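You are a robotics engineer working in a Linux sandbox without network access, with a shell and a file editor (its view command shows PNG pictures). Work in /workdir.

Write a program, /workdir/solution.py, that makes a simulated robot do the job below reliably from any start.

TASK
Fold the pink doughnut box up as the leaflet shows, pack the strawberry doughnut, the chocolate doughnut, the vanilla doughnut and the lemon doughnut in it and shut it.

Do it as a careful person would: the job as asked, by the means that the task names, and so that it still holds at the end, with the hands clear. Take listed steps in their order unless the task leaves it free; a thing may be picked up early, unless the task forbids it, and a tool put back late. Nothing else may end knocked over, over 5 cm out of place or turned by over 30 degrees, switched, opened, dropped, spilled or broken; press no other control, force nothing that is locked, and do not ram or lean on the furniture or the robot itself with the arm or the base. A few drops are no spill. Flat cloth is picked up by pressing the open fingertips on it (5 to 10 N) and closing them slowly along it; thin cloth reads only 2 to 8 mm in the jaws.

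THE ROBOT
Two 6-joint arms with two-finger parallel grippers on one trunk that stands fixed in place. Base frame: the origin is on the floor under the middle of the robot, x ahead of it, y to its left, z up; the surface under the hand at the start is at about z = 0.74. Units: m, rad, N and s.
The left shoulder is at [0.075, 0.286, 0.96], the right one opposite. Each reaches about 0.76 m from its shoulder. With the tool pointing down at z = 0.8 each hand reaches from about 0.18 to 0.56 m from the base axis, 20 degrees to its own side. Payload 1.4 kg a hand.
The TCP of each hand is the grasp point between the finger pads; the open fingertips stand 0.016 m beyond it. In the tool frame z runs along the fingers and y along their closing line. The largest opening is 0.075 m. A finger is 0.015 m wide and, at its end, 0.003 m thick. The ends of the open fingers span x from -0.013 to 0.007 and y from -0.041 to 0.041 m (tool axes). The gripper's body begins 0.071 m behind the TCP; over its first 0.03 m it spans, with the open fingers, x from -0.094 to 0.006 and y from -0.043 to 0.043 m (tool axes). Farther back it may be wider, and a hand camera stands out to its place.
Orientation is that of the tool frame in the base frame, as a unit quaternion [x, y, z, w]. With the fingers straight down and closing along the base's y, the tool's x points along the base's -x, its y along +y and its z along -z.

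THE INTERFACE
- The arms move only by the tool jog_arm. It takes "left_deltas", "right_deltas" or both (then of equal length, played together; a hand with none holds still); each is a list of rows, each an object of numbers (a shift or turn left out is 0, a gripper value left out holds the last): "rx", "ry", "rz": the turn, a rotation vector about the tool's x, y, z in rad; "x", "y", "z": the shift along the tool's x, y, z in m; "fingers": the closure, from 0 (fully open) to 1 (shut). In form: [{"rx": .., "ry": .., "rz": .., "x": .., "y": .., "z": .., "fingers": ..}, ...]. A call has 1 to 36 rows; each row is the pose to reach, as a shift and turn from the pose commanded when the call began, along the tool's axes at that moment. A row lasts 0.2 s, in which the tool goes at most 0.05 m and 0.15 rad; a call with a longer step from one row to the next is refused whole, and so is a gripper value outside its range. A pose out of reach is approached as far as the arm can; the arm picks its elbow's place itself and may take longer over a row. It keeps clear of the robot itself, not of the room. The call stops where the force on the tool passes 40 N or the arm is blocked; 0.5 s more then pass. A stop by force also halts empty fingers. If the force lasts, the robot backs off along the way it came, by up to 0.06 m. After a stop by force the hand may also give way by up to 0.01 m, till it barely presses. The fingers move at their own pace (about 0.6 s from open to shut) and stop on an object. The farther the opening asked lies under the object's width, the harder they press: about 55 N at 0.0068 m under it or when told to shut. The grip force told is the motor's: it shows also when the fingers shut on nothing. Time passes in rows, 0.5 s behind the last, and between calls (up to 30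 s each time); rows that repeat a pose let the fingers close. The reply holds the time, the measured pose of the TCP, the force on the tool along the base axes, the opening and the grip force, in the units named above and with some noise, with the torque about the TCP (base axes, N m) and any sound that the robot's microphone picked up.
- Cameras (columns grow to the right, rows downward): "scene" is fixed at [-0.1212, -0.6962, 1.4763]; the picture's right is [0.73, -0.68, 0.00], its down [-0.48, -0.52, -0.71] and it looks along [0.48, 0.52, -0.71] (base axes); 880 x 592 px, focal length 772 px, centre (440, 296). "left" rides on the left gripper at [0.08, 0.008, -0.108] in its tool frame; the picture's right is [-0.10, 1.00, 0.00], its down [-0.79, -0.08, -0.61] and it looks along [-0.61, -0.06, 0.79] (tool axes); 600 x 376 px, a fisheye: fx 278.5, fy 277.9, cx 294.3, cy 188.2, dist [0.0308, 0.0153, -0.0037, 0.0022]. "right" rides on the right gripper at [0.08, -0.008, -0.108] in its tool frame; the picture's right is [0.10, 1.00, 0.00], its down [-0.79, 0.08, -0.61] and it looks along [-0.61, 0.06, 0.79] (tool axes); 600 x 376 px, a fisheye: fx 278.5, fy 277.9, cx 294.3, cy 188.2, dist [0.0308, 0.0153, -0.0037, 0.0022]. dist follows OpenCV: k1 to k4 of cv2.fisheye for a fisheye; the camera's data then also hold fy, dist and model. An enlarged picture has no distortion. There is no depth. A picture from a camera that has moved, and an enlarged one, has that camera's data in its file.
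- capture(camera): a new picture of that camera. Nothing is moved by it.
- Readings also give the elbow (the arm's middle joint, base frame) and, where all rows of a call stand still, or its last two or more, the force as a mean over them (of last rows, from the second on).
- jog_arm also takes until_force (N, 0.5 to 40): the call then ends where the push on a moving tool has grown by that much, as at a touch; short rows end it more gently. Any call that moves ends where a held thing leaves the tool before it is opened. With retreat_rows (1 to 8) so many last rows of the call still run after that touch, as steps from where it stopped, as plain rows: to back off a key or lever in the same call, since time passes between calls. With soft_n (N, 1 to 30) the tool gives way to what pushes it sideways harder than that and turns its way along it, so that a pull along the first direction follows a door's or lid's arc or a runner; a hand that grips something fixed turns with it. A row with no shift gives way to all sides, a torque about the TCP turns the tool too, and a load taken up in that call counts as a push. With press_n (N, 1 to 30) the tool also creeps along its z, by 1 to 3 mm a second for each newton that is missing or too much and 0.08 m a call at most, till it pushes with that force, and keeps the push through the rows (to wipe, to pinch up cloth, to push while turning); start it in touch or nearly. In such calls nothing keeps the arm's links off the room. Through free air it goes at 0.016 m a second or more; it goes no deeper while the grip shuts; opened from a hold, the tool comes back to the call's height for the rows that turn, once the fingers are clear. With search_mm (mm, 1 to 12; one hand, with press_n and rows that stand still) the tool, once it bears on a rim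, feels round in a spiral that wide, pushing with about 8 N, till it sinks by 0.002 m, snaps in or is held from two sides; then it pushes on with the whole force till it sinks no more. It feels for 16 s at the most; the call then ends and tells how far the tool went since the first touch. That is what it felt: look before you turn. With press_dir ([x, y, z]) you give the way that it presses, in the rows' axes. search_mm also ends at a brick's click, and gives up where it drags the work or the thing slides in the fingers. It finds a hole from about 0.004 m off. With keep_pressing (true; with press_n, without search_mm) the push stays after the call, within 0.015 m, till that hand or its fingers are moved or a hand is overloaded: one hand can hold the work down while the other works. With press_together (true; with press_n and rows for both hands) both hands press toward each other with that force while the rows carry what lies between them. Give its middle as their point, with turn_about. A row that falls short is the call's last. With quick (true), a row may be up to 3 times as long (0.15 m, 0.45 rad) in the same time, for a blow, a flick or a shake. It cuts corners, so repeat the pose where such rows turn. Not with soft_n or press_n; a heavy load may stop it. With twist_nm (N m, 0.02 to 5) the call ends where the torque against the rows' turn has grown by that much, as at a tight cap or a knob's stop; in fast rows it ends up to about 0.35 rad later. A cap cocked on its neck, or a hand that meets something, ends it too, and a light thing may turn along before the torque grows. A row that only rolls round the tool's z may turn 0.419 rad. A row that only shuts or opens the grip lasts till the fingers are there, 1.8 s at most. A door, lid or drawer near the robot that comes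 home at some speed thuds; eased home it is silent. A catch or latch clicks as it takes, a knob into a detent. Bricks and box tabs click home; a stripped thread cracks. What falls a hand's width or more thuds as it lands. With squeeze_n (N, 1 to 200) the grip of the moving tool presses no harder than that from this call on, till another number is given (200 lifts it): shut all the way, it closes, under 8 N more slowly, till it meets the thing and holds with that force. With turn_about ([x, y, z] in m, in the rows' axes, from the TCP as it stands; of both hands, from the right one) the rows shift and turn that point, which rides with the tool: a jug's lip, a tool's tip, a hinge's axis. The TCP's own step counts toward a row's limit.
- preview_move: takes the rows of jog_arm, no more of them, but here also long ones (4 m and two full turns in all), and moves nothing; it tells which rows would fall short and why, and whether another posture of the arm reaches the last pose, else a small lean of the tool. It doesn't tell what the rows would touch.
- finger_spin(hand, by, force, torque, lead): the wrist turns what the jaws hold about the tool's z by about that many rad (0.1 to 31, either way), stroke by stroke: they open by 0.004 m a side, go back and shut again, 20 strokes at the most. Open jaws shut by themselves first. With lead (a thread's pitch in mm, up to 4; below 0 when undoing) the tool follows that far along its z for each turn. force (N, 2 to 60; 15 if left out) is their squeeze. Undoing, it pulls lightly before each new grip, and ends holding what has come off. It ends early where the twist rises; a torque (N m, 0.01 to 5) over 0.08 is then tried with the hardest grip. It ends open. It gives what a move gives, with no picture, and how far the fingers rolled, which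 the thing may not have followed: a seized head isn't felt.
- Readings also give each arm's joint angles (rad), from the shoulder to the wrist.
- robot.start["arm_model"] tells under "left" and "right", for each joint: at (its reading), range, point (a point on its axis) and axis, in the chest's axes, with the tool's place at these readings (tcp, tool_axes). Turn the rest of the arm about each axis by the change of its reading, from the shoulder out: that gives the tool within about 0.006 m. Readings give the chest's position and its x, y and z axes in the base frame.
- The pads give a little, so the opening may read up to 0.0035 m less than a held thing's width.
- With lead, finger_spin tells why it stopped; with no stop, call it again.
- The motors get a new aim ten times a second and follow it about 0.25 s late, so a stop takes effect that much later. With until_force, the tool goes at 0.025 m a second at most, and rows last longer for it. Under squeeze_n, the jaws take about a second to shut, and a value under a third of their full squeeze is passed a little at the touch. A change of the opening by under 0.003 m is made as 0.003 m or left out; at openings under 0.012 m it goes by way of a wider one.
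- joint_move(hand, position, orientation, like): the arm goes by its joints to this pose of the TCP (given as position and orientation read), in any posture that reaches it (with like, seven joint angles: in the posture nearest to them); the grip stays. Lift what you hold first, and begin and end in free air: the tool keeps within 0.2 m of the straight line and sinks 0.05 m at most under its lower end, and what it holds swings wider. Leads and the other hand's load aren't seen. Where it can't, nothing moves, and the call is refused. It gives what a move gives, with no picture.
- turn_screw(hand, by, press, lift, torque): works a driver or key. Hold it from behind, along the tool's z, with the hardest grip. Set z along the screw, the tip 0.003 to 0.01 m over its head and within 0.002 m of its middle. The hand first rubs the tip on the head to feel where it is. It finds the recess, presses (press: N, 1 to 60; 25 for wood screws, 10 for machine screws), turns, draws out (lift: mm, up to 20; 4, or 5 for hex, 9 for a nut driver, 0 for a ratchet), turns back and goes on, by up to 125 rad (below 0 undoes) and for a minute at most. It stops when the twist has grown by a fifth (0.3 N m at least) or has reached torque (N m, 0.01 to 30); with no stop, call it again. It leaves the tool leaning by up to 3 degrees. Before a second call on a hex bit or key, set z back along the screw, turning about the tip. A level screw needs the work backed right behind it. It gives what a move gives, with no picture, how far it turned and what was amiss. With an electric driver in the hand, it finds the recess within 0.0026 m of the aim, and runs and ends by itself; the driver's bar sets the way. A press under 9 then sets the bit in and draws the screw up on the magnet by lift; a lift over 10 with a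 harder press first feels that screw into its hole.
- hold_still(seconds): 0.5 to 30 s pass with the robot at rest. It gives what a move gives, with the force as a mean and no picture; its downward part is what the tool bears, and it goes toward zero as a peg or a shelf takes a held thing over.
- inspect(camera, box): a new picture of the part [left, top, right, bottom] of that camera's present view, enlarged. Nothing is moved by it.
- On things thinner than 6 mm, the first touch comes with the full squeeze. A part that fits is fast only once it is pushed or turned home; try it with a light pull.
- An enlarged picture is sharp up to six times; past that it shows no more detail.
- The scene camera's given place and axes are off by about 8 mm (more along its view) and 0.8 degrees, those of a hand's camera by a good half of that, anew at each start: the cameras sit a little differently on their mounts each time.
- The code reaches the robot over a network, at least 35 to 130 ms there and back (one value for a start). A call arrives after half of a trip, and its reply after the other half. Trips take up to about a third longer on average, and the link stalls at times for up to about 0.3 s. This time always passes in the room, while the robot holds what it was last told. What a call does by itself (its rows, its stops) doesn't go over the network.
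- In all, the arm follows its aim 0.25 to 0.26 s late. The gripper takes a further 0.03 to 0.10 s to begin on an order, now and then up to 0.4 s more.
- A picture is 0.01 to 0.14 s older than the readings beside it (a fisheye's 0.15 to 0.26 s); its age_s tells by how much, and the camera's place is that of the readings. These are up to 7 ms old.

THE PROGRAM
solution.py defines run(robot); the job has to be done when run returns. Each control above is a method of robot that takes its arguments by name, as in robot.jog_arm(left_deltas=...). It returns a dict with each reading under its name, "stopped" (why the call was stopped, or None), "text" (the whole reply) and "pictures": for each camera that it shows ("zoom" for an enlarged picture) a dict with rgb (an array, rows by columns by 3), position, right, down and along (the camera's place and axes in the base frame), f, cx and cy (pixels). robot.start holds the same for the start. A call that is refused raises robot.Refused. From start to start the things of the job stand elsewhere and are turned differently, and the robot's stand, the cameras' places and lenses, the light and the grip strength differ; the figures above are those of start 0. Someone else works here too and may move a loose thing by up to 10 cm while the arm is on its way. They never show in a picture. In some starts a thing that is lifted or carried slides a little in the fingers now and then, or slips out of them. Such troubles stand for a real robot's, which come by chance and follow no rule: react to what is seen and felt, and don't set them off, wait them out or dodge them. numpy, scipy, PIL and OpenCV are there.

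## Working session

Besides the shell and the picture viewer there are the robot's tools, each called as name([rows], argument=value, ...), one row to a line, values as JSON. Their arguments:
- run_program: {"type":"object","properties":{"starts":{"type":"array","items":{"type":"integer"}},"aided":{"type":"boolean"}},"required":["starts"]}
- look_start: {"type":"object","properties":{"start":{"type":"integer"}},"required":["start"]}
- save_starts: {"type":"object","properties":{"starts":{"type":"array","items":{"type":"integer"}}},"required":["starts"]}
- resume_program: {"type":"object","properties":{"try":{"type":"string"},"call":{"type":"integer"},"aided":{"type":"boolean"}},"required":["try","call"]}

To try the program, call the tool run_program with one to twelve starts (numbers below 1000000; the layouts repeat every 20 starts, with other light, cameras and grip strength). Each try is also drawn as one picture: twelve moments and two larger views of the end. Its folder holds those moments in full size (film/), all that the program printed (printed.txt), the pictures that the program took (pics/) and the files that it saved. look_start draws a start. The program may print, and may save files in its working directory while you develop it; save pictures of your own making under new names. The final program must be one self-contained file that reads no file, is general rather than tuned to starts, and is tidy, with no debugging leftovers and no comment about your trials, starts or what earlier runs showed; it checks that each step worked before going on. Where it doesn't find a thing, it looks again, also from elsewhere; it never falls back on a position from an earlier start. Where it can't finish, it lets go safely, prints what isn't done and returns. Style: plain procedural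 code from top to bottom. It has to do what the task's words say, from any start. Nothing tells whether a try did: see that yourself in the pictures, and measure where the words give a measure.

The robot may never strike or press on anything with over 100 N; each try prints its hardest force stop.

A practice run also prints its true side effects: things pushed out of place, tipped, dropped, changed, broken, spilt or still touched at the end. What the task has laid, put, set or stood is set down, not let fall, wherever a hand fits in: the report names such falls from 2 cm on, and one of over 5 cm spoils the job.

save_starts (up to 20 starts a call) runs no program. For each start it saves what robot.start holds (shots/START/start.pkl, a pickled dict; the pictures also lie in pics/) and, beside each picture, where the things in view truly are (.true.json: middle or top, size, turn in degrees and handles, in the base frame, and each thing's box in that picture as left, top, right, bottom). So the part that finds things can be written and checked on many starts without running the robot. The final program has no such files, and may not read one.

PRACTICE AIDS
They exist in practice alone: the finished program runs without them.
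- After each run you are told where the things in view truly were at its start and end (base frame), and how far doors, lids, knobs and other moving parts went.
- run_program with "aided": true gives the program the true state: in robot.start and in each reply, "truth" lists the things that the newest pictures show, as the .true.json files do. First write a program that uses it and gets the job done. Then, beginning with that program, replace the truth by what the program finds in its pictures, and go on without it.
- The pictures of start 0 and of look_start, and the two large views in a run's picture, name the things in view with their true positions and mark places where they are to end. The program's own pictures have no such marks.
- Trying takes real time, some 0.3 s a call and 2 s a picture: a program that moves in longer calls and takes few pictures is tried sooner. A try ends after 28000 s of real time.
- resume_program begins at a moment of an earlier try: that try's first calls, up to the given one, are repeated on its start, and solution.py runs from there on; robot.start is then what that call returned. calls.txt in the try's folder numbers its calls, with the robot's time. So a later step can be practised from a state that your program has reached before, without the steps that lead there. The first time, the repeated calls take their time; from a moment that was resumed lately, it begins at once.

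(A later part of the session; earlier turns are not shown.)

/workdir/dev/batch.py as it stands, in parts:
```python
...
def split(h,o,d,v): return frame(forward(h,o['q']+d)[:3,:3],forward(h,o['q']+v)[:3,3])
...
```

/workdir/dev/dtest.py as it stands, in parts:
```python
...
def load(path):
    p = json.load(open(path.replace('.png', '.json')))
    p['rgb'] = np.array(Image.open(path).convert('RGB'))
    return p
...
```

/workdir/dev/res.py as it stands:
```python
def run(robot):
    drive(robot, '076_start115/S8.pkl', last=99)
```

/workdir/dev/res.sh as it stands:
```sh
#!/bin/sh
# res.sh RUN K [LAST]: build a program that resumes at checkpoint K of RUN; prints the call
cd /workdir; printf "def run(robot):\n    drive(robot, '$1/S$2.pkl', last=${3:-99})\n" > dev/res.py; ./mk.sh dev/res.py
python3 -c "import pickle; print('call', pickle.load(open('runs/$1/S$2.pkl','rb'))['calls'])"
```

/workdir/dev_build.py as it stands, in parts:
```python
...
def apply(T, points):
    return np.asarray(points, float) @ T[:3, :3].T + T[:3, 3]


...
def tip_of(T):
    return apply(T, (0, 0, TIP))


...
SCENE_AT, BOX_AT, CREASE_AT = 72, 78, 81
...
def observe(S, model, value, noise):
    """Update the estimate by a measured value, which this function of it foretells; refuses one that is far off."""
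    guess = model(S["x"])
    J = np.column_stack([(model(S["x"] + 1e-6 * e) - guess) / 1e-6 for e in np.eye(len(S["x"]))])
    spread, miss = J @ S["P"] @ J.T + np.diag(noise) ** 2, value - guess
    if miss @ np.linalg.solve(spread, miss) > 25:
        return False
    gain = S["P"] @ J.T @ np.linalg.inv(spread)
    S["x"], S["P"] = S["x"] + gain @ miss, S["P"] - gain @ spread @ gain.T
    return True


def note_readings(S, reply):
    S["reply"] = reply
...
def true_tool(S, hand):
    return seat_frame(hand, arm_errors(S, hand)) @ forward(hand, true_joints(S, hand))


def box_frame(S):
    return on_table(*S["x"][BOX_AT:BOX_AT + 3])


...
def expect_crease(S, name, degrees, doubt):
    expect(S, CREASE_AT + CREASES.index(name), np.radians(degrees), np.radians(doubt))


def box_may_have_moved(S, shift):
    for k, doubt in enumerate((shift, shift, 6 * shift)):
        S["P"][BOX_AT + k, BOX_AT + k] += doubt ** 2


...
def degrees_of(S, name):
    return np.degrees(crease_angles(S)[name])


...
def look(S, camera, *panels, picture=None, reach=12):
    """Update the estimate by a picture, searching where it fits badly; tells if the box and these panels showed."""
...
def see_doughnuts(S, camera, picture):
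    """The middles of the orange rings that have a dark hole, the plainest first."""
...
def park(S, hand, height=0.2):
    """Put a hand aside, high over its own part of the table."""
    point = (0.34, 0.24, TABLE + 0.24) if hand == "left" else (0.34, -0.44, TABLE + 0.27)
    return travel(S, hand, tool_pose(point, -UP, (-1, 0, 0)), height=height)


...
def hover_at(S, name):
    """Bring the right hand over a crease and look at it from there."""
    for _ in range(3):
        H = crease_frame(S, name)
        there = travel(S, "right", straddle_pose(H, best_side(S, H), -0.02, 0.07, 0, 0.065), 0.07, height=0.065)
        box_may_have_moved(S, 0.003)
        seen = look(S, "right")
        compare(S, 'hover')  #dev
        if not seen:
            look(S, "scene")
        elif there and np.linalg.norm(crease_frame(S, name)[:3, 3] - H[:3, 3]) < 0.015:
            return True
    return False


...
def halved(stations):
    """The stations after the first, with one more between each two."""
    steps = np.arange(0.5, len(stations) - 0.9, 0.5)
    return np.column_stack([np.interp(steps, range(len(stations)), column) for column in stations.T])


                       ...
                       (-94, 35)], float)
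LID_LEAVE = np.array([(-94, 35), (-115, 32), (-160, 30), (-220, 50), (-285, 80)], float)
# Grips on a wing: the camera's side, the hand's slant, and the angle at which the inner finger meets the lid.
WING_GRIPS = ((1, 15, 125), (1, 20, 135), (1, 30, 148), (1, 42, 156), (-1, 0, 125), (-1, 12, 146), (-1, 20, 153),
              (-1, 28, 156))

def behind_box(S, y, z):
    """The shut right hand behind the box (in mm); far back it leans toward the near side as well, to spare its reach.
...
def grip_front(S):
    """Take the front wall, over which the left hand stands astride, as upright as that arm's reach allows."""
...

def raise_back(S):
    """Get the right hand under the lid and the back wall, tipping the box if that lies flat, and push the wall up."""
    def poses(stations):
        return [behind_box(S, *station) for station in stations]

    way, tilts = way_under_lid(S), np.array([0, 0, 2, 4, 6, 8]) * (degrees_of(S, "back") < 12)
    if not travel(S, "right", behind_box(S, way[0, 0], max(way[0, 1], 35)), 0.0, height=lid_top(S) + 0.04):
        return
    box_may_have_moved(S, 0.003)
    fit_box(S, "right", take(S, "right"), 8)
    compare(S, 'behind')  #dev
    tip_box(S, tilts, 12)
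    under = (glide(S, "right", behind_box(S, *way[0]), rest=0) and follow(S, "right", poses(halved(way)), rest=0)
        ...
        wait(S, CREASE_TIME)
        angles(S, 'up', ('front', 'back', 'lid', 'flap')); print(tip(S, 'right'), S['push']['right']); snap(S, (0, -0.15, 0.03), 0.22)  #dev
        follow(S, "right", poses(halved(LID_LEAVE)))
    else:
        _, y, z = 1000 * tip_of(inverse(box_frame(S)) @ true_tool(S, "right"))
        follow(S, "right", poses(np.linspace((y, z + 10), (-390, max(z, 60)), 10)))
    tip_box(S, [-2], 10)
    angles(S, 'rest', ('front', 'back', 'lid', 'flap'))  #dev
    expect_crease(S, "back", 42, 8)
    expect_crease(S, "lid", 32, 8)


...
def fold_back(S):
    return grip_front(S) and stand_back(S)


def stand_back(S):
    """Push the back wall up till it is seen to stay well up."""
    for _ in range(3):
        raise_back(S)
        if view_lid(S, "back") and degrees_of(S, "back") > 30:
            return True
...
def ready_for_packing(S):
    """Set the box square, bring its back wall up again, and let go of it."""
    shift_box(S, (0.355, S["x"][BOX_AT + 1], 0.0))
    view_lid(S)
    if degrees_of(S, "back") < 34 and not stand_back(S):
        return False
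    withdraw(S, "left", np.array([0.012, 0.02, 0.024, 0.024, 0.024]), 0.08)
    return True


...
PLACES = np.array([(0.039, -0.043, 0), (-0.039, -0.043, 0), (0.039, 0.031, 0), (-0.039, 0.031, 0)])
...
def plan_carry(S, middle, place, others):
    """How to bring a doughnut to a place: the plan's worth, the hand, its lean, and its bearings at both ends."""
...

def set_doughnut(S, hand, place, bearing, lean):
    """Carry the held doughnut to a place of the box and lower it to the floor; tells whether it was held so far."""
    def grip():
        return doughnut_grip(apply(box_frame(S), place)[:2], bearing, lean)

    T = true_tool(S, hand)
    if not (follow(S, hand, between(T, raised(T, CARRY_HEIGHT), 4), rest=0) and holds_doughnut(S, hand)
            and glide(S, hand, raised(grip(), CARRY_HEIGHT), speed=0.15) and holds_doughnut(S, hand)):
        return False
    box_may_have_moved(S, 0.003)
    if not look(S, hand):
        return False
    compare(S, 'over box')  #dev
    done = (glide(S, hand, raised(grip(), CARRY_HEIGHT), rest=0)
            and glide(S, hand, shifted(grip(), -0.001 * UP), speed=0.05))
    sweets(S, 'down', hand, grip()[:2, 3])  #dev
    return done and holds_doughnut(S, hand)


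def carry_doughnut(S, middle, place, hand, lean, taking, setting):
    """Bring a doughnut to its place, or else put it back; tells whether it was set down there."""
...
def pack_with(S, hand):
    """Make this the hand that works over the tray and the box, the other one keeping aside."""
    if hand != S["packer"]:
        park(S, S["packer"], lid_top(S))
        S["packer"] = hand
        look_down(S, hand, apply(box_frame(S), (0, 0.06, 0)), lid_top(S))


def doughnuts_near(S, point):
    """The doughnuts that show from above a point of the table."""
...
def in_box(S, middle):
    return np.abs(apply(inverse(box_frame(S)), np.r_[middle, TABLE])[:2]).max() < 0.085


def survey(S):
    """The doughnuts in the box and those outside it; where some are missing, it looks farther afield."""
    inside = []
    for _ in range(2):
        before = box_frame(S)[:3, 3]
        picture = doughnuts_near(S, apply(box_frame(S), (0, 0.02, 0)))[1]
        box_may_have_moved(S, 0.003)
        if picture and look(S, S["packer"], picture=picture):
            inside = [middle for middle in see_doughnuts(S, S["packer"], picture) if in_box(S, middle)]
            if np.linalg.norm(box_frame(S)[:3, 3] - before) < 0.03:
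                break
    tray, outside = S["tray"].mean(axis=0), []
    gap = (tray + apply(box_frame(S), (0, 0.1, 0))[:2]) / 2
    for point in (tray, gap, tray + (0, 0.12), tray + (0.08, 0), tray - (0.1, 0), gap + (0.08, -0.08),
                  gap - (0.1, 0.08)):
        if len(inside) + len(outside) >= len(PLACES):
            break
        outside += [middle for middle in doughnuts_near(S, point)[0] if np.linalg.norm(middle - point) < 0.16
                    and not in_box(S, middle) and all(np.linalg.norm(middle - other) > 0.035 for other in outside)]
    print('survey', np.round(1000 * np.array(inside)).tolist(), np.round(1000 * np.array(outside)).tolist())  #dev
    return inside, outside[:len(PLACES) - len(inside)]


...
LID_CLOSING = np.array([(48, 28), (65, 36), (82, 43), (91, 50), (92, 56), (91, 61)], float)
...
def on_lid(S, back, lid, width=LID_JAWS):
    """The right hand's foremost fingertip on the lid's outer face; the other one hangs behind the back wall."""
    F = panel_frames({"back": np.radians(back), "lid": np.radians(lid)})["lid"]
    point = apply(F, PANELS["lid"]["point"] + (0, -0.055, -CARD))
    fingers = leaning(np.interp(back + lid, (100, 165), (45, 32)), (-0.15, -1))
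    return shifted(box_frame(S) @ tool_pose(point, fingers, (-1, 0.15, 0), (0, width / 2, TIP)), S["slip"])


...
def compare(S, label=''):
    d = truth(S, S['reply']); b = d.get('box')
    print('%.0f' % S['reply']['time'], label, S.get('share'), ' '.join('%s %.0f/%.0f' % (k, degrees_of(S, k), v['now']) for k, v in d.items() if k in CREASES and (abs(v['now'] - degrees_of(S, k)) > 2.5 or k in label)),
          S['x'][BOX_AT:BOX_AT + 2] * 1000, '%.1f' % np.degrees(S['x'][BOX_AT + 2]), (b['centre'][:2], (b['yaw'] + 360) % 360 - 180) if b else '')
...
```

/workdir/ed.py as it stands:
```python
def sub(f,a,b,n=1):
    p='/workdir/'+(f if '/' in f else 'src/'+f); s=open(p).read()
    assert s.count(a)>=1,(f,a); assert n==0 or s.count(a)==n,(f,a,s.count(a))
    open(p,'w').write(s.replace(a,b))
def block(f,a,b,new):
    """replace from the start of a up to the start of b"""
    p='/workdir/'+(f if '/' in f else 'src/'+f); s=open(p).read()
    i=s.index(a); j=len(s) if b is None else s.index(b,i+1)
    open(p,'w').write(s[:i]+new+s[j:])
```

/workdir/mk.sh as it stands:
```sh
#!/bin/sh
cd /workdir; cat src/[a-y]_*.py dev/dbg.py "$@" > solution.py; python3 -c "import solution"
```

View /workdir/m.png

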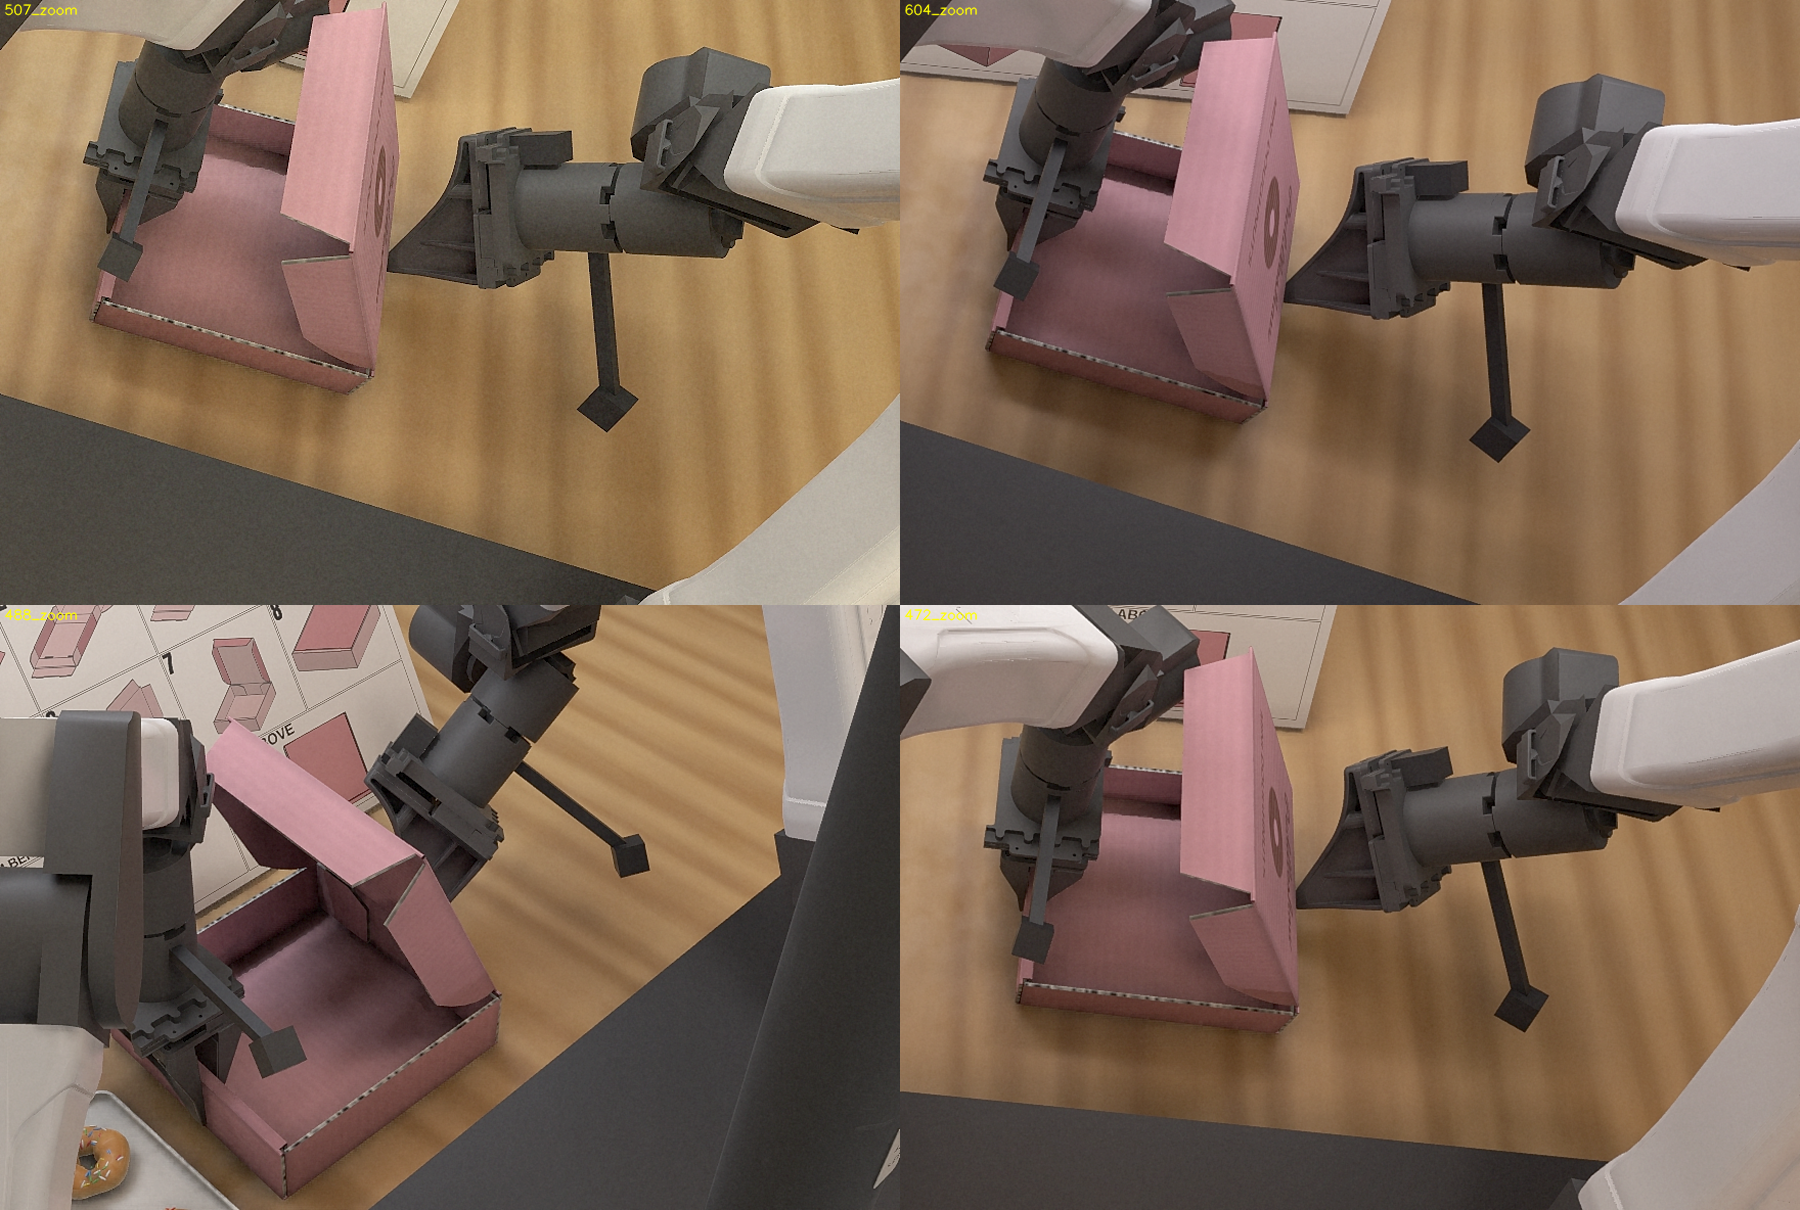

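```bash
cd /workdir && cat > a.py <<'EOF'
import sys, glob, pickle, os; sys.path.insert(0, 'dev')
from dtest import *
for d in sorted(glob.glob('runs/07[2-9]_start*') + glob.glob('runs/08[0-9]_start*')):
    if not (os.path.exists(d + '/log.pkl') and os.path.exists(d + '/S8.pkl')): continue
    L = pickle.load(open(d + '/log.pkl', 'rb')); S = pickle.load(open(d + '/S8.pkl', 'rb')); S['slip'] = np.zeros(3)
    text = open(d + '/printed.txt').read()
    t8 = [float(l.split()[0]) for l in text.split('\n') if 'STEP 7' in l]
    if not t8: continue
    E = [e for e in L if e['reply']['time'] > t8[0] + 0.6]
    k0 = next((k for k, e in enumerate(E) if e['push']['left'][2] < -10), None)
    if k0 is None: continue
    k1 = next(k for k in range(k0, len(E)) if E[k]['push']['left'][2] > -1)
    out = []
    for e, st in zip(E[k1 - 11:k1], M.halved(M.LID_CLOSING)):
        for key in ('aim', 'q', 'way', 'push', 'x'): S[key] = e[key]
        out.append(1000 * np.linalg.norm(M.tip_of(M.on_lid(S, *st)) - M.tip_of(M.true_tool(S, 'right'))))
    print(d, k1 - k0, np.round(out), np.round(e['push']['right'], 1))
EOF
python3 a.py; grep -n "def halved" -A4 src/*.py; grep -n "def hold_down" -A10 src/*.py; grep -h "lid flap back" runs/07[2-9]*/printed.txt runs/08*/printed.txt | cut -c1-200 | head -30
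```

```text
runs/072_start13 13 [12. 21. 24. 35. 37. 35. 37. 37. 37. 37.] [ 0.7  1.  -2.8]
runs/072_start17 13 [13. 22. 24. 34. 35. 33. 36. 37. 38. 38.] [ 0.5  0.6 -2.3]
runs/072_start19 13 [19. 21. 23. 34. 34. 34. 37. 36. 37. 37.] [-0.3 -0.  -1.5]
runs/076_start115 13 [42. 22. 19. 14. 10. 10.  6.  7.  6.  6.] [ 1.   0.8 -3.9]
runs/076_start9 13 [40. 22. 19. 15.  9. 11.  5.  5.  5.  5.] [ 0.   0.4 -1.9]
runs/080_start110 13 [43. 22. 18. 15. 10. 11.  5.  6.  5.  2.] [ 0.8  0.9 -3.5]
src/h_front.py:21:def halved(stations):
src/h_front.py-22-    """The stations after the first, with one more between each two."""
src/h_front.py-23-    steps = np.arange(0.5, len(stations) - 0.9, 0.5)
src/h_front.py-24-    return np.column_stack([np.interp(steps, range(len(stations)), column) for column in stations.T])
src/h_front.py-25-
src/g_ears.py:10:def hold_down(S, hand, T, width, force):
src/g_ears.py-11-    """Press the fingertips on the card, and leave them so."""
src/g_ears.py-12-    return any(travel(S, hand, shifted(T, 0.02 * UP), width)
src/g_ears.py-13-               and follow(S, hand, between(true_tool(S, hand), T, 4) + [T] * 2,
src/g_ears.py-14-                          pushes=-np.outer((0, 0, 0, 0.3, 0.7, 1), most * UP))
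src/g_ears.py-15-               for most in (force, 0.85 * force, 0.7 * force))
src/g_ears.py-16-
src/g_ears.py-17-
src/g_ears.py-18-def end_grip(S, name, side, degrees):
src/g_ears.py-19-    """Jaws on an ear's faces from above; the hand's camera stands beyond its end (side 1) or its crease (-1)."""
src/g_ears.py-20-    F = crease_frame(S, name, degrees)
986 lid flap back near 0.86 38/46 lid 65/66 flap 80/78 back 85/83 [ 352.3 -109.9] -1.7 ([0.353, -0.109], -1.0)
991 lid flap back near 0.90 74/78 flap 80/78 lid 74/74 back 86/87 [ 354.1 -109.6] -1.8 ([0.353, -0.109], -1.0)
1023 shut? lid flap back near 0.90 74/78 lid 94/94 flap 80/86 back 87/88 [ 356.4 -116.8] -1.7 ([0.353, -0.115], -1.0)
915 lid flap back near lid 0.79 50/74 lid 66/66 flap 78/77 back 83/83 [ 353.1 -109.2] -0.1 ([0.356, -0.108], 0.0)
944 lid flap back near 0.99 77/77 flap 78/77 lid 73/72 back 87/88 [ 356.1 -110.3] -0.1 ([0.356, -0.108], 0.0)
965 lid flap back near lid 1.00 52/52 lid 71/70 flap 78/78 back 86/86 [ 354.6 -120.1] -0.4 ([0.355, -0.12], 0.0)
975 lid flap back near 1.00 88/88 lid 74/75 flap 78/78 back 86/85 [ 354.6 -121.3] -0.5 ([0.354, -0.12], 0.0)
996 lid flap back near lid 0.95 47/50 lid 73/70 flap 78/78 back 85/87 [ 356.1 -135.3] -0.6 ([0.354, -0.135], -1.0)
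1005 lid flap back near 0.99 102/104 lid 74/74 flap 78/78 back 85/85 [ 355.8 -135.5] -0.5 ([0.354, -0.135], -1.0)
1033 shut? lid flap back near 0.99 102/104 flap 80/78 lid 54/56 back 65/63 [ 355.6 -150.3] -0.4 ([0.355, -0.15], -1.0)
1074 lid flap back near 1.00 46/46 lid 66/68 flap 81/78 back 85/84 [ 355.2 -145.4] -0.6 ([0.356, -0.145], -1.0)
1079 lid flap back near 1.00 77/77 flap 81/78 lid 75/72 back 86/89 [ 356.1 -145.9] -0.9 ([0.355, -0.144], -1.0)
1109 shut? lid flap back near 1.00 77/77 lid 91/94 flap 81/86 back 90/88 [ 356.4 -156.9] -0.7 ([0.355, -0.156], -1.0)
928 lid flap back near 0.79 54/72 lid 63/64 back 86/85 flap 79/78 [ 354.4 -196.3] -0.2 ([0.351, -0.197], -1.0)
942 lid flap back near 0.93 74/81 flap 79/78 lid 72/68 back 87/90 [ 354.9 -197.1] -0.9 ([0.351, -0.197], -1.0)
974 shut? lid flap back near 0.93 74/81 lid 92/94 flap 79/86 back 87/87 [ 354.6 -198.9] -0.3 ([0.35, -0.201], 0.0)
914 lid flap back near lid 0.73 43/73 back 84/83 lid 66/66 flap 79/77 [ 354.2 -109.9] -0.1 ([0.355, -0.11], 0.0)
933 lid flap back near 1.00 71/71 back 87/87 flap 79/77 lid 74/74 [ 355.9 -111.5] -0.2 ([0.355, -0.11], 0.0)
935 lid flap back near 1.00 70/70 flap 79/77 back 87/86 lid 77/77 [ 355.7 -111.7] -0.2 ([0.355, -0.11], 0.0)
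965 shut? lid flap back near 1.00 70/70 back 86/87 flap 79/89 lid 92/90 [ 356.1 -117.5] -0.0 ([0.354, -0.115], 0.0)
1010 lid flap back near 0.82 45/55 back 85/83 flap 74/73 lid 66/66 [356.  -87.1] -0.4 ([0.354, -0.09], 0.0)
1014 lid flap back near 0.86 72/77 back 86/88 flap 74/73 lid 71/69 [351.5 -78.2] -1.1 ([0.353, -0.088], 0.0)
1017 lid flap back near 0.83 64/73 flap 74/73 back 87/90 lid 75/70 [352.  -70.7] -1.7 ([0.348, -0.081], -1.0)
1038 lid flap back near 0.64 50/60 back 84/85 lid 70/68 flap 71/59 [351.8 -80.6] -2.6 ([0.349, -0.075], -1.0)
1043 lid flap back near 0.91 49/54 back 86/85 flap 72/59 lid 72/71 [351.8 -77.9] -2.3 ([0.349, -0.075], -1.0)
1045 lid flap back near 0.90 69/75 back 87/87 flap 72/59 lid 74/73 [353.  -68.3] -2.4 ([0.349, -0.075], -1.0)
1075 shut? lid flap back near 0.90 69/75 lid 49/58 back 67/62 flap 70/50 [352.3 -71.6] -1.9 ([0.35, -0.076], -2.0)
1110 lid flap back near lid 0.79 31/39 back 85/82 lid 55/57 near back ear 90/130 flap 61/50 [353. -66.] -2.1 ([0.351, -0.06], -1.0)
1131 lid flap back near 0.91 66/73 back 86/85 flap 61/50 lid 71/72 [349.9 -52.7] -2.7 ([0.35, -0.058], -2.0)
1133 lid flap back near 0.86 62/71 flap 61/51 back 87/86 lid 73/72 far wing 90/87 [351.8 -42.7] -3.4 ([0.348, -0.047], -2.0)
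```

```bash
cd /workdir && cat > a.py <<'EOF'
from ed import *
sub('i_lid', '''LID_LEAVE = np.array([(-94, 35), (-115, 32), (-160, 30), (-220, 50), (-285, 80)], float)
''', '''LID_LEAVE = np.array([(-94, 35), (-115, 32), (-160, 30), (-220, 50), (-285, 80)], float)
# Where the push on the back wall ends: upright, or so early that folded wings keep clear of the left wrist.
BACK_UPRIGHT, BACK_ASLANT = -94, -109
''')
sub('i_lid', '''def raise_back(S):
    """Get the right hand under the lid and the back wall, tipping the box if that lies flat, and push the wall up."""
    def poses(stations):
        return [behind_box(S, *station) for station in stations]
''', '''def raise_back(S, farthest):
    """Get the right hand under the lid and the back wall, tipping the box if that lies flat, and push the wall up."""
    def poses(stations):
        return [behind_box(S, min(y, farthest), z) for y, z in stations]
''')
sub('i_lid', '''    expect_crease(S, "back", 42, 8)
''', '''    expect_crease(S, "back", np.interp(farthest, (BACK_ASLANT, BACK_UPRIGHT), (36, 44)), 8)
''')
sub('i_lid', '''    return grip_front(S) and stand_back(S)


def stand_back(S):
    """Push the back wall up till it is seen to stay well up."""
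    for _ in range(3):
        raise_back(S)
''', '''    return grip_front(S) and stand_back(S, BACK_UPRIGHT)


def stand_back(S, farthest):
    """Push the back wall up till it is seen to stay well up."""
    for attempt in range(3):
        raise_back(S, farthest + 3 * attempt)
''')
sub('i_lid', '''< 34 and not stand_back(S):''', '''< 31 and not stand_back(S, BACK_ASLANT):''')
sub('k_shut', '''        return False
    S["x"][BOX_AT:BOX_AT + 2] += 0.006''', '''        return False
    short = np.linalg.norm(tip_of(on_lid(S, *LID_CLOSING[-1])) - tip_of(true_tool(S, "right")))
    print('short', 1000 * short)  #dev
    if short > 0.016:
        print("The lid doesn't come down.")
        return False
    S["x"][BOX_AT:BOX_AT + 2] += 0.006''')
sub('j_pack', '''def set_doughnut(S''', '''def see_open_box(S, hand, picture=None):
    """Update the estimate of the open box, whose lid may have been brushed; tells whether it showed."""
    for name in ("back", "lid"):
        expect_crease(S, name, degrees_of(S, name), 4)
    box_may_have_moved(S, 0.003)
    return look(S, hand, picture=picture)


def set_doughnut(S''')
sub('j_pack', '''    box_may_have_moved(S, 0.003)
    if not look(S, hand):
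        return False
''', '''    if not see_open_box(S, hand):
        return False
''')
block('j_pack', 'def survey(S):', None, '''def doughnuts_in_box(S, rounds):
    """The doughnuts in the box, seen from a place that changes with the rounds; None where the box doesn't show."""
    for attempt in range(4):
        before = box_frame(S)[:3, 3]
        y = (0.02, 0.05, -0.01)[(rounds + attempt) % 3]
        picture = doughnuts_near(S, apply(box_frame(S), (0, y, 0)))[1]
        if not (picture and see_open_box(S, S["packer"], picture)):
            view_open_box = look(S, "scene")
        elif np.linalg.norm(box_frame(S)[:3, 3] - before) < 0.03:
            compare(S, 'survey back lid far wing')  #dev
            return [middle for middle in see_doughnuts(S, S["packer"], picture) if in_box(S, middle)]
    return None


def doughnuts_outside(S, count):
    """So many doughnuts outside the box; where some are missing, it looks farther afield."""
    tray, outside = S["tray"].mean(axis=0), []
    gap = (tray + apply(box_frame(S), (0, 0.1, 0))[:2]) / 2
    for point in (tray, gap, tray + (0, 0.12), tray + (0.08, 0), tray - (0.1, 0), gap + (0.08, -0.08),
                  gap - (0.1, 0.08)):
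        if len(outside) >= count:
            break
        outside += [middle for middle in doughnuts_near(S, point)[0] if np.linalg.norm(middle - point) < 0.16
                    and not in_box(S, middle) and all(np.linalg.norm(middle - other) > 0.035 for other in outside)]
    return outside[:max(count, 0)]


def pack_doughnuts(S):
    """Set the doughnuts in their places, the back row first; one that slipped is taken up and set down anew.
    A filled place counts as free again only once all doughnuts are seen to be elsewhere."""
    S["packer"], S["missed"], filled, doubts = "right", [], [], 0
    pack_with(S, "left")
    for _ in range(14):
        inside = doughnuts_in_box(S, doubts)
        if inside is None:
            return False
        outside = doughnuts_outside(S, len(PLACES) - len(inside))
        print('survey', np.round(1000 * np.array(inside)).tolist(), np.round(1000 * np.array(outside)).tolist())  #dev
        spots = apply(box_frame(S), PLACES)[:, :2]
        seen = [k for k in filled if any(np.linalg.norm(middle - spots[k]) < 0.02 for middle in inside)]
        if len(seen) == len(PLACES):
            return park(S, S["packer"], 0.1)
        if len(inside + outside) >= len(PLACES):
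            filled = seen
        else:
            doubts += 1
        strays = [middle for middle in inside if all(np.linalg.norm(middle - spots[k]) >= 0.02 for k in filled)]
        plans = []
        for middle in strays or outside:
            others = [other for other in inside + outside if other is not middle]
            free = [k for k, spot in enumerate(spots)
                    if k not in filled and all(np.linalg.norm(other - spot) > 0.058 for other in others)]
            plans += [(plan_carry(S, middle, PLACES[k], others), k, middle) for k in free[:1]]
        if plans:
            (worth, hand, *grip), k, middle = max(plans, key=lambda plan: plan[0])
            print('plan', k, middle * 1000, '%.4f' % worth, hand, np.round(grip))  #dev
            if worth > -0.02:
                pack_with(S, hand)
                filled += [k] * carry_doughnut(S, middle, PLACES[k], hand, *grip)
    return False
'''.replace('view_open_box = ', ''))
EOF
cat ed.py; python3 a.py; ls runs/080_start110/*.pkl runs/076_start115/*.pkl; for r in 080_start110; do dev/res.sh $r 6; done; awk 'length>120' src/*.py | grep -v '#dev$'
```

```text
def sub(f,a,b,n=1):
    p='/workdir/'+(f if '/' in f else 'src/'+f); s=open(p).read()
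    assert s.count(a)>=1,(f,a); assert n==0 or s.count(a)==n,(f,a,s.count(a))
    open(p,'w').write(s.replace(a,b))
def block(f,a,b,new):
    """replace from the start of a up to the start of b"""
    p='/workdir/'+(f if '/' in f else 'src/'+f); s=open(p).read()
    i=s.index(a); j=len(s) if b is None else s.index(b,i+1)
    open(p,'w').write(s[:i]+new+s[j:])
runs/076_start115/S.pkl
runs/076_start115/S1.pkl
runs/076_start115/S2.pkl
runs/076_start115/S3.pkl
runs/076_start115/S4.pkl
runs/076_start115/S5.pkl
runs/076_start115/S6.pkl
runs/076_start115/S7.pkl
runs/076_start115/S8.pkl
runs/076_start115/S9.pkl
runs/076_start115/log.pkl
runs/080_start110/S.pkl
runs/080_start110/S1.pkl
runs/080_start110/S2.pkl
runs/080_start110/S3.pkl
runs/080_start110/S4.pkl
runs/080_start110/S5.pkl
runs/080_start110/S6.pkl
runs/080_start110/S7.pkl
runs/080_start110/S8.pkl
runs/080_start110/S9.pkl
runs/080_start110/log.pkl
call 438Traceback (most recent call last):
  File "/workdir/a.py", line 2, in <module>
    sub('i_lid', '''LID_LEAVE = np.array([(-94, 35), (-115, 32), (-160, 30), (-220, 50), (-285, 80)], float)
    ~~~^^^^^^^^^^^^^^^^^^^^^^^^^^^^^^^^^^^^^^^^^^^^^^^^^^^^^^^^^^^^^^^^^^^^^^^^^^^^^^^^^^^^^^^^^^^^^^^^^^^^^
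    ''', '''LID_LEAVE = np.array([(-94, 35), (-115, 32), (-160, 30), (-220, 50), (-285, 80)], float)
    ^^^^^^^^^^^^^^^^^^^^^^^^^^^^^^^^^^^^^^^^^^^^^^^^^^^^^^^^^^^^^^^^^^^^^^^^^^^^^^^^^^^^^^^^^^^^^^^^
    # Where the push on the back wall ends: upright, or so early that folded wings keep clear of the left wrist.
    ^^^^^^^^^^^^^^^^^^^^^^^^^^^^^^^^^^^^^^^^^^^^^^^^^^^^^^^^^^^^^^^^^^^^^^^^^^^^^^^^^^^^^^^^^^^^^^^^^^^^^^^^^^^^
    BACK_UPRIGHT, BACK_ASLANT = -94, -109
    ^^^^^^^^^^^^^^^^^^^^^^^^^^^^^^^^^^^^^
    ''')
    ^^^^
  File "/workdir/ed.py", line 2, in sub
    p='/workdir/'+(f if '/' in f else 'src/'+f); s=open(p).read()
                                                   ~~~~^^^
FileNotFoundError: [Errno 2] No such file or directory: '/workdir/src/i_lid'
```

```bash
cd /workdir && sed -i "s/'i_lid'/'i_lid.py'/; s/'k_shut'/'k_shut.py'/; s/'j_pack'/'j_pack.py'/" a.py && python3 a.py && awk 'length>120' src/*.py | grep -v '#dev$'; dev/final.sh && cp solution.py final_103.py && python3 -m pyflakes solution.py 2>/dev/null | head; ./mk.sh dev/full.py
```

```text
2165 solution.py
```

run_program(starts=[121], aided=true)

```text
start 121: the program ran to its end; ended at 1058 s after 659 calls; force stops 1, the hardest at 40 N; side effects: none; picture: runs/103_start121/film.png
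truly, at the start (base frame, m): pink doughnut box middle [0.357, -0.261, 0.741], turned -177.0 degrees; strawberry doughnut middle [0.368, 0.134, 0.755], turned -179.0 degrees; pink doughnut box inside top [0.357, -0.263, 0.743], turned -177.0 degrees; chocolate doughnut middle [0.37, 0.049, 0.755], turned -109.0 degrees; vanilla doughnut middle [0.454, 0.137, 0.754], turned -39.0 degrees; lemon doughnut middle [0.456, 0.051, 0.755], turned 31.0 degrees; pink doughnut box front wall middle [0.35, -0.14, 0.741], turned to -0.0 degrees (shut 90.0, open 0.0); pink doughnut box wall top middle [0.349, -0.113, 0.741], turned to 0.0 degrees (shut 90.0, open 0.0); pink doughnut box inner wall middle [0.347, -0.086, 0.741], turned to 0.0 degrees (shut 90.0, open 0.0); pink doughnut box right front ear middle [0.235, -0.145, 0.741], turned to -0.0 degrees (shut 90.0, open 0.0); pink doughnut box right side middle [0.242, -0.268, 0.741], turned to 0.0 degrees (shut 90.0, open 0.0); pink doughnut box left front ear middle [0.465, -0.132, 0.741], turned to -0.0 degrees (shut 90.0, open 0.0); pink doughnut box left side middle [0.473, -0.254, 0.741], turned to 0.0 degrees (shut 90.0, open 0.0); doughnut tray middle [0.412, 0.093, 0.745], turned -89.0 degrees; pink doughnut box back wall middle [0.365, -0.381, 0.741], turned to 0.0 degrees (shut 90.0, open 0.0); pink doughnut box right back ear middle [0.249, -0.388, 0.741], turned to 0.0 degrees (shut 90.0, open 0.0)
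truly, at the end (base frame, m): pink doughnut box middle [0.341, -0.126, 0.741], turned 179.0 degrees; pink doughnut box inside top [0.341, -0.128, 0.743], turned 179.0 degrees; doughnut tray middle [0.412, 0.093, 0.745], turned -89.0 degrees; pink doughnut box back wall middle [0.339, -0.223, 0.766], turned to 87.5 degrees (shut 90.0, open 0.0); pink doughnut box wall top middle [0.343, -0.032, 0.79], turned to 77.7 degrees (shut 90.0, open 0.0); pink doughnut box left back ear middle [0.404, -0.221, 0.766], turned to 89.4 degrees (shut 90.0, open 0.0); pink doughnut box right back ear middle [0.275, -0.218, 0.766], turned to 89.4 degrees (shut 90.0, open 0.0); pink doughnut box front wall middle [0.343, -0.029, 0.766], turned to 89.6 degrees (shut 90.0, open 0.0); pink doughnut box inner wall middle [0.343, -0.036, 0.767], turned to 101.2 degrees (shut 90.0, open 0.0); pink doughnut box right front ear middle [0.281, -0.031, 0.766], turned to 89.6 degrees (shut 90.0, open 0.0); pink doughnut box lid flap middle [0.343, -0.041, 0.763], turned to 85.2 degrees (shut 90.0, open 0.0); pink doughnut box lid middle [0.341, -0.133, 0.786], turned to 94.6 degrees (shut 90.0, open 0.0); pink doughnut box left lid wing middle [0.429, -0.132, 0.767], turned to 88.5 degrees (shut 90.0, open 0.0); pink doughnut box right lid wing middle [0.254, -0.129, 0.767], turned to 88.4 degrees (shut 90.0, open 0.0); pink doughnut box left side middle [0.433, -0.128, 0.766], turned to 89.6 degrees (shut 90.0, open 0.0); pink doughnut box right side middle [0.25, -0.124, 0.766], turned to 89.6 degrees (shut 90.0, open 0.0)
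truly, parts that move: pink doughnut box front wall turns from 90 (shut) to 0 (open) degrees: -0 at the start, -0.9 to 91.5 on the way, 89.6 at the end; pink doughnut box wall top turns from 90 (shut) to 0 (open) degrees: 0 at the start, -0.2 to 81.3 on the way, 77.7 at the end; pink doughnut box inner wall turns from 90 (shut) to 0 (open) degrees: 0 at the start, 0 to 124.5 on the way, 101.2 at the end; pink doughnut box right front ear turns from 90 (shut) to 0 (open) degrees: -0 at the start, -6.8 to 153.3 on the way, 89.6 at the end; pink doughnut box right side turns from 90 (shut) to 0 (open) degrees: 0 at the start, 0 to 139.2 on the way, 89.6 at the end; pink doughnut box left front ear turns from 90 (shut) to 0 (open) degrees: -0 at the start, -13.3 to 153.6 on the way, 89.6 at the end; pink doughnut box left side turns from 90 (shut) to 0 (open) degrees: 0 at the start, 0 to 142.4 on the way, 89.6 at the end; pink doughnut box back wall turns from 90 (shut) to 0 (open) degrees: 0 at the start, -2.3 to 90.5 on the way, 87.5 at the end
9  2.8 14. ] 2
953 survey back lid far wing near 0.95 lid 34/34 [ 344.6 -136.4] -1.0 ([0.344, -0.133], -1.0)
survey [[378.0, -181.0], [303.0, -106.0], [301.0, -179.0], [382.0, -106.0]] []
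956 STEP 7 True ['?', '?', 89.7, 89.4, '?', '?', 89.5, 77.8, '?', 31.3, 34.5, 89.3, 89.1, 72.2] [-0.6  3.4] 0
964 lid back back near 0.97 231/233 261/265 lid 33/34 [ 345.5 -135.1] -1.4 ([0.344, -0.133], -1.0)
short 1.3533520378247703
986 lid flap back near lid 0.98 47/47 back 85/84 flap 74/72 lid 66/68 [ 343.6 -131.2] -2.0 ([0.343, -0.128], -2.0)
slip [ 1.7 -2.5 -3.9]
994 lid flap back near 0.93 70/71 back 88/88 flap 74/72 lid 74/74 [ 346.2 -132.2] -2.0 ([0.343, -0.128], -2.0)
slip [-1.2 -2.  -3.5]
996 lid flap back near 0.93 71/72 flap 74/72 back 89/90 lid 74/72 [ 345.9 -131.8] -2.1 ([0.343, -0.127], -2.0)
slip [-1.5 -5.  -4.3]
1003 tucked [89.8, 70.0, 122.1, 88.4, 88.5] [-4.9  5.8] 0
[ -2.6 -49.8  65.9] [-10.1 -99.1  34.3] [ 0.9  1.  -3.1] [-1.1 66.2 58.7] [-0.3 -3.2 -1. ]
1007 lowered [87.6, 93.6, 86.2, 88.4, '?'] [-4.9  5.8] 0
[ -3.1 -48.4  48.9] [ 1.  89.6 58.3]
1010 in True [87.6, 94.5, 85.3, 88.4, '?'] [-4.9  5.8] 0
[ -2.3 -46.8  47.6] [  1.4 111.8  62.7]
1017 down [87.8, 94.2, 85.6, 88.4, '?'] [-4.9  5.8] 0
1025 shut? lid flap back near 0.93 71/72 back 84/87 flap 74/86 lid 93/94 [ 345.1 -131.8] -1.2 ([0.341, -0.126], -1.0)
1032 home [87.5, 94.6, 85.2, 88.4, 88.5] [-4.1  5.8] 0
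[-3.3 56.3 46.1]
1035 shut? lid flap back near 0.93 71/72 back 83/88 flap 74/85 lid 92/95 [ 346.5 -131. ] -0.8 ([0.341, -0.126], -1.0)
1042 home [87.5, 94.6, 85.2, 88.4, 88.5] [-5.5  5. ] 0
[-3.6 56.  45.7]
1046 shut? lid flap back near 0.93 71/72 back 82/88 flap 74/85 lid 98/95 [ 345.3 -132.2] -1.0 ([0.341, -0.126], -1.0)
1046 STEP 8 True ['?', '?', 89.4, 89.4, '?', '?', 89.6, 77.7, 101.2, 87.5, 94.6, 88.4, '?', 85.2] [-4.3  6.2] 0
1057 END ['?', '?', 89.4, 89.4, '?', '?', 89.6, 77.7, 101.2, 87.5, 94.6, '?', 88.5, 85.2] [-4.3  6.2] 0
ALERTS ['76 short', '82 short', '89 short', '95 short', '101 short', '107 short', '121 stopped in row 7 (right hand): the force on the tool passed its limit ', '467 stopped in row 3 (left hand): the held thing left the tool; the comman', '470 stopped in row 3 (left hand): the held thing left the tool; the comman', '492 stopped in row 3 (left hand): the held thing left the tool; the comman']
0:ok@11/19s/cpu4 1:ok@133/232s/cpu5 2:ok@205/386s/cpu5 3:ok@333/521s/cpu5 4:ok@364/567s/cpu1 5:ok@434/731s/cpu13 6:ok@492/818s/cpu7 7:ok@585/958s/cpu10 8:ok@653/1049s/cpu11
```

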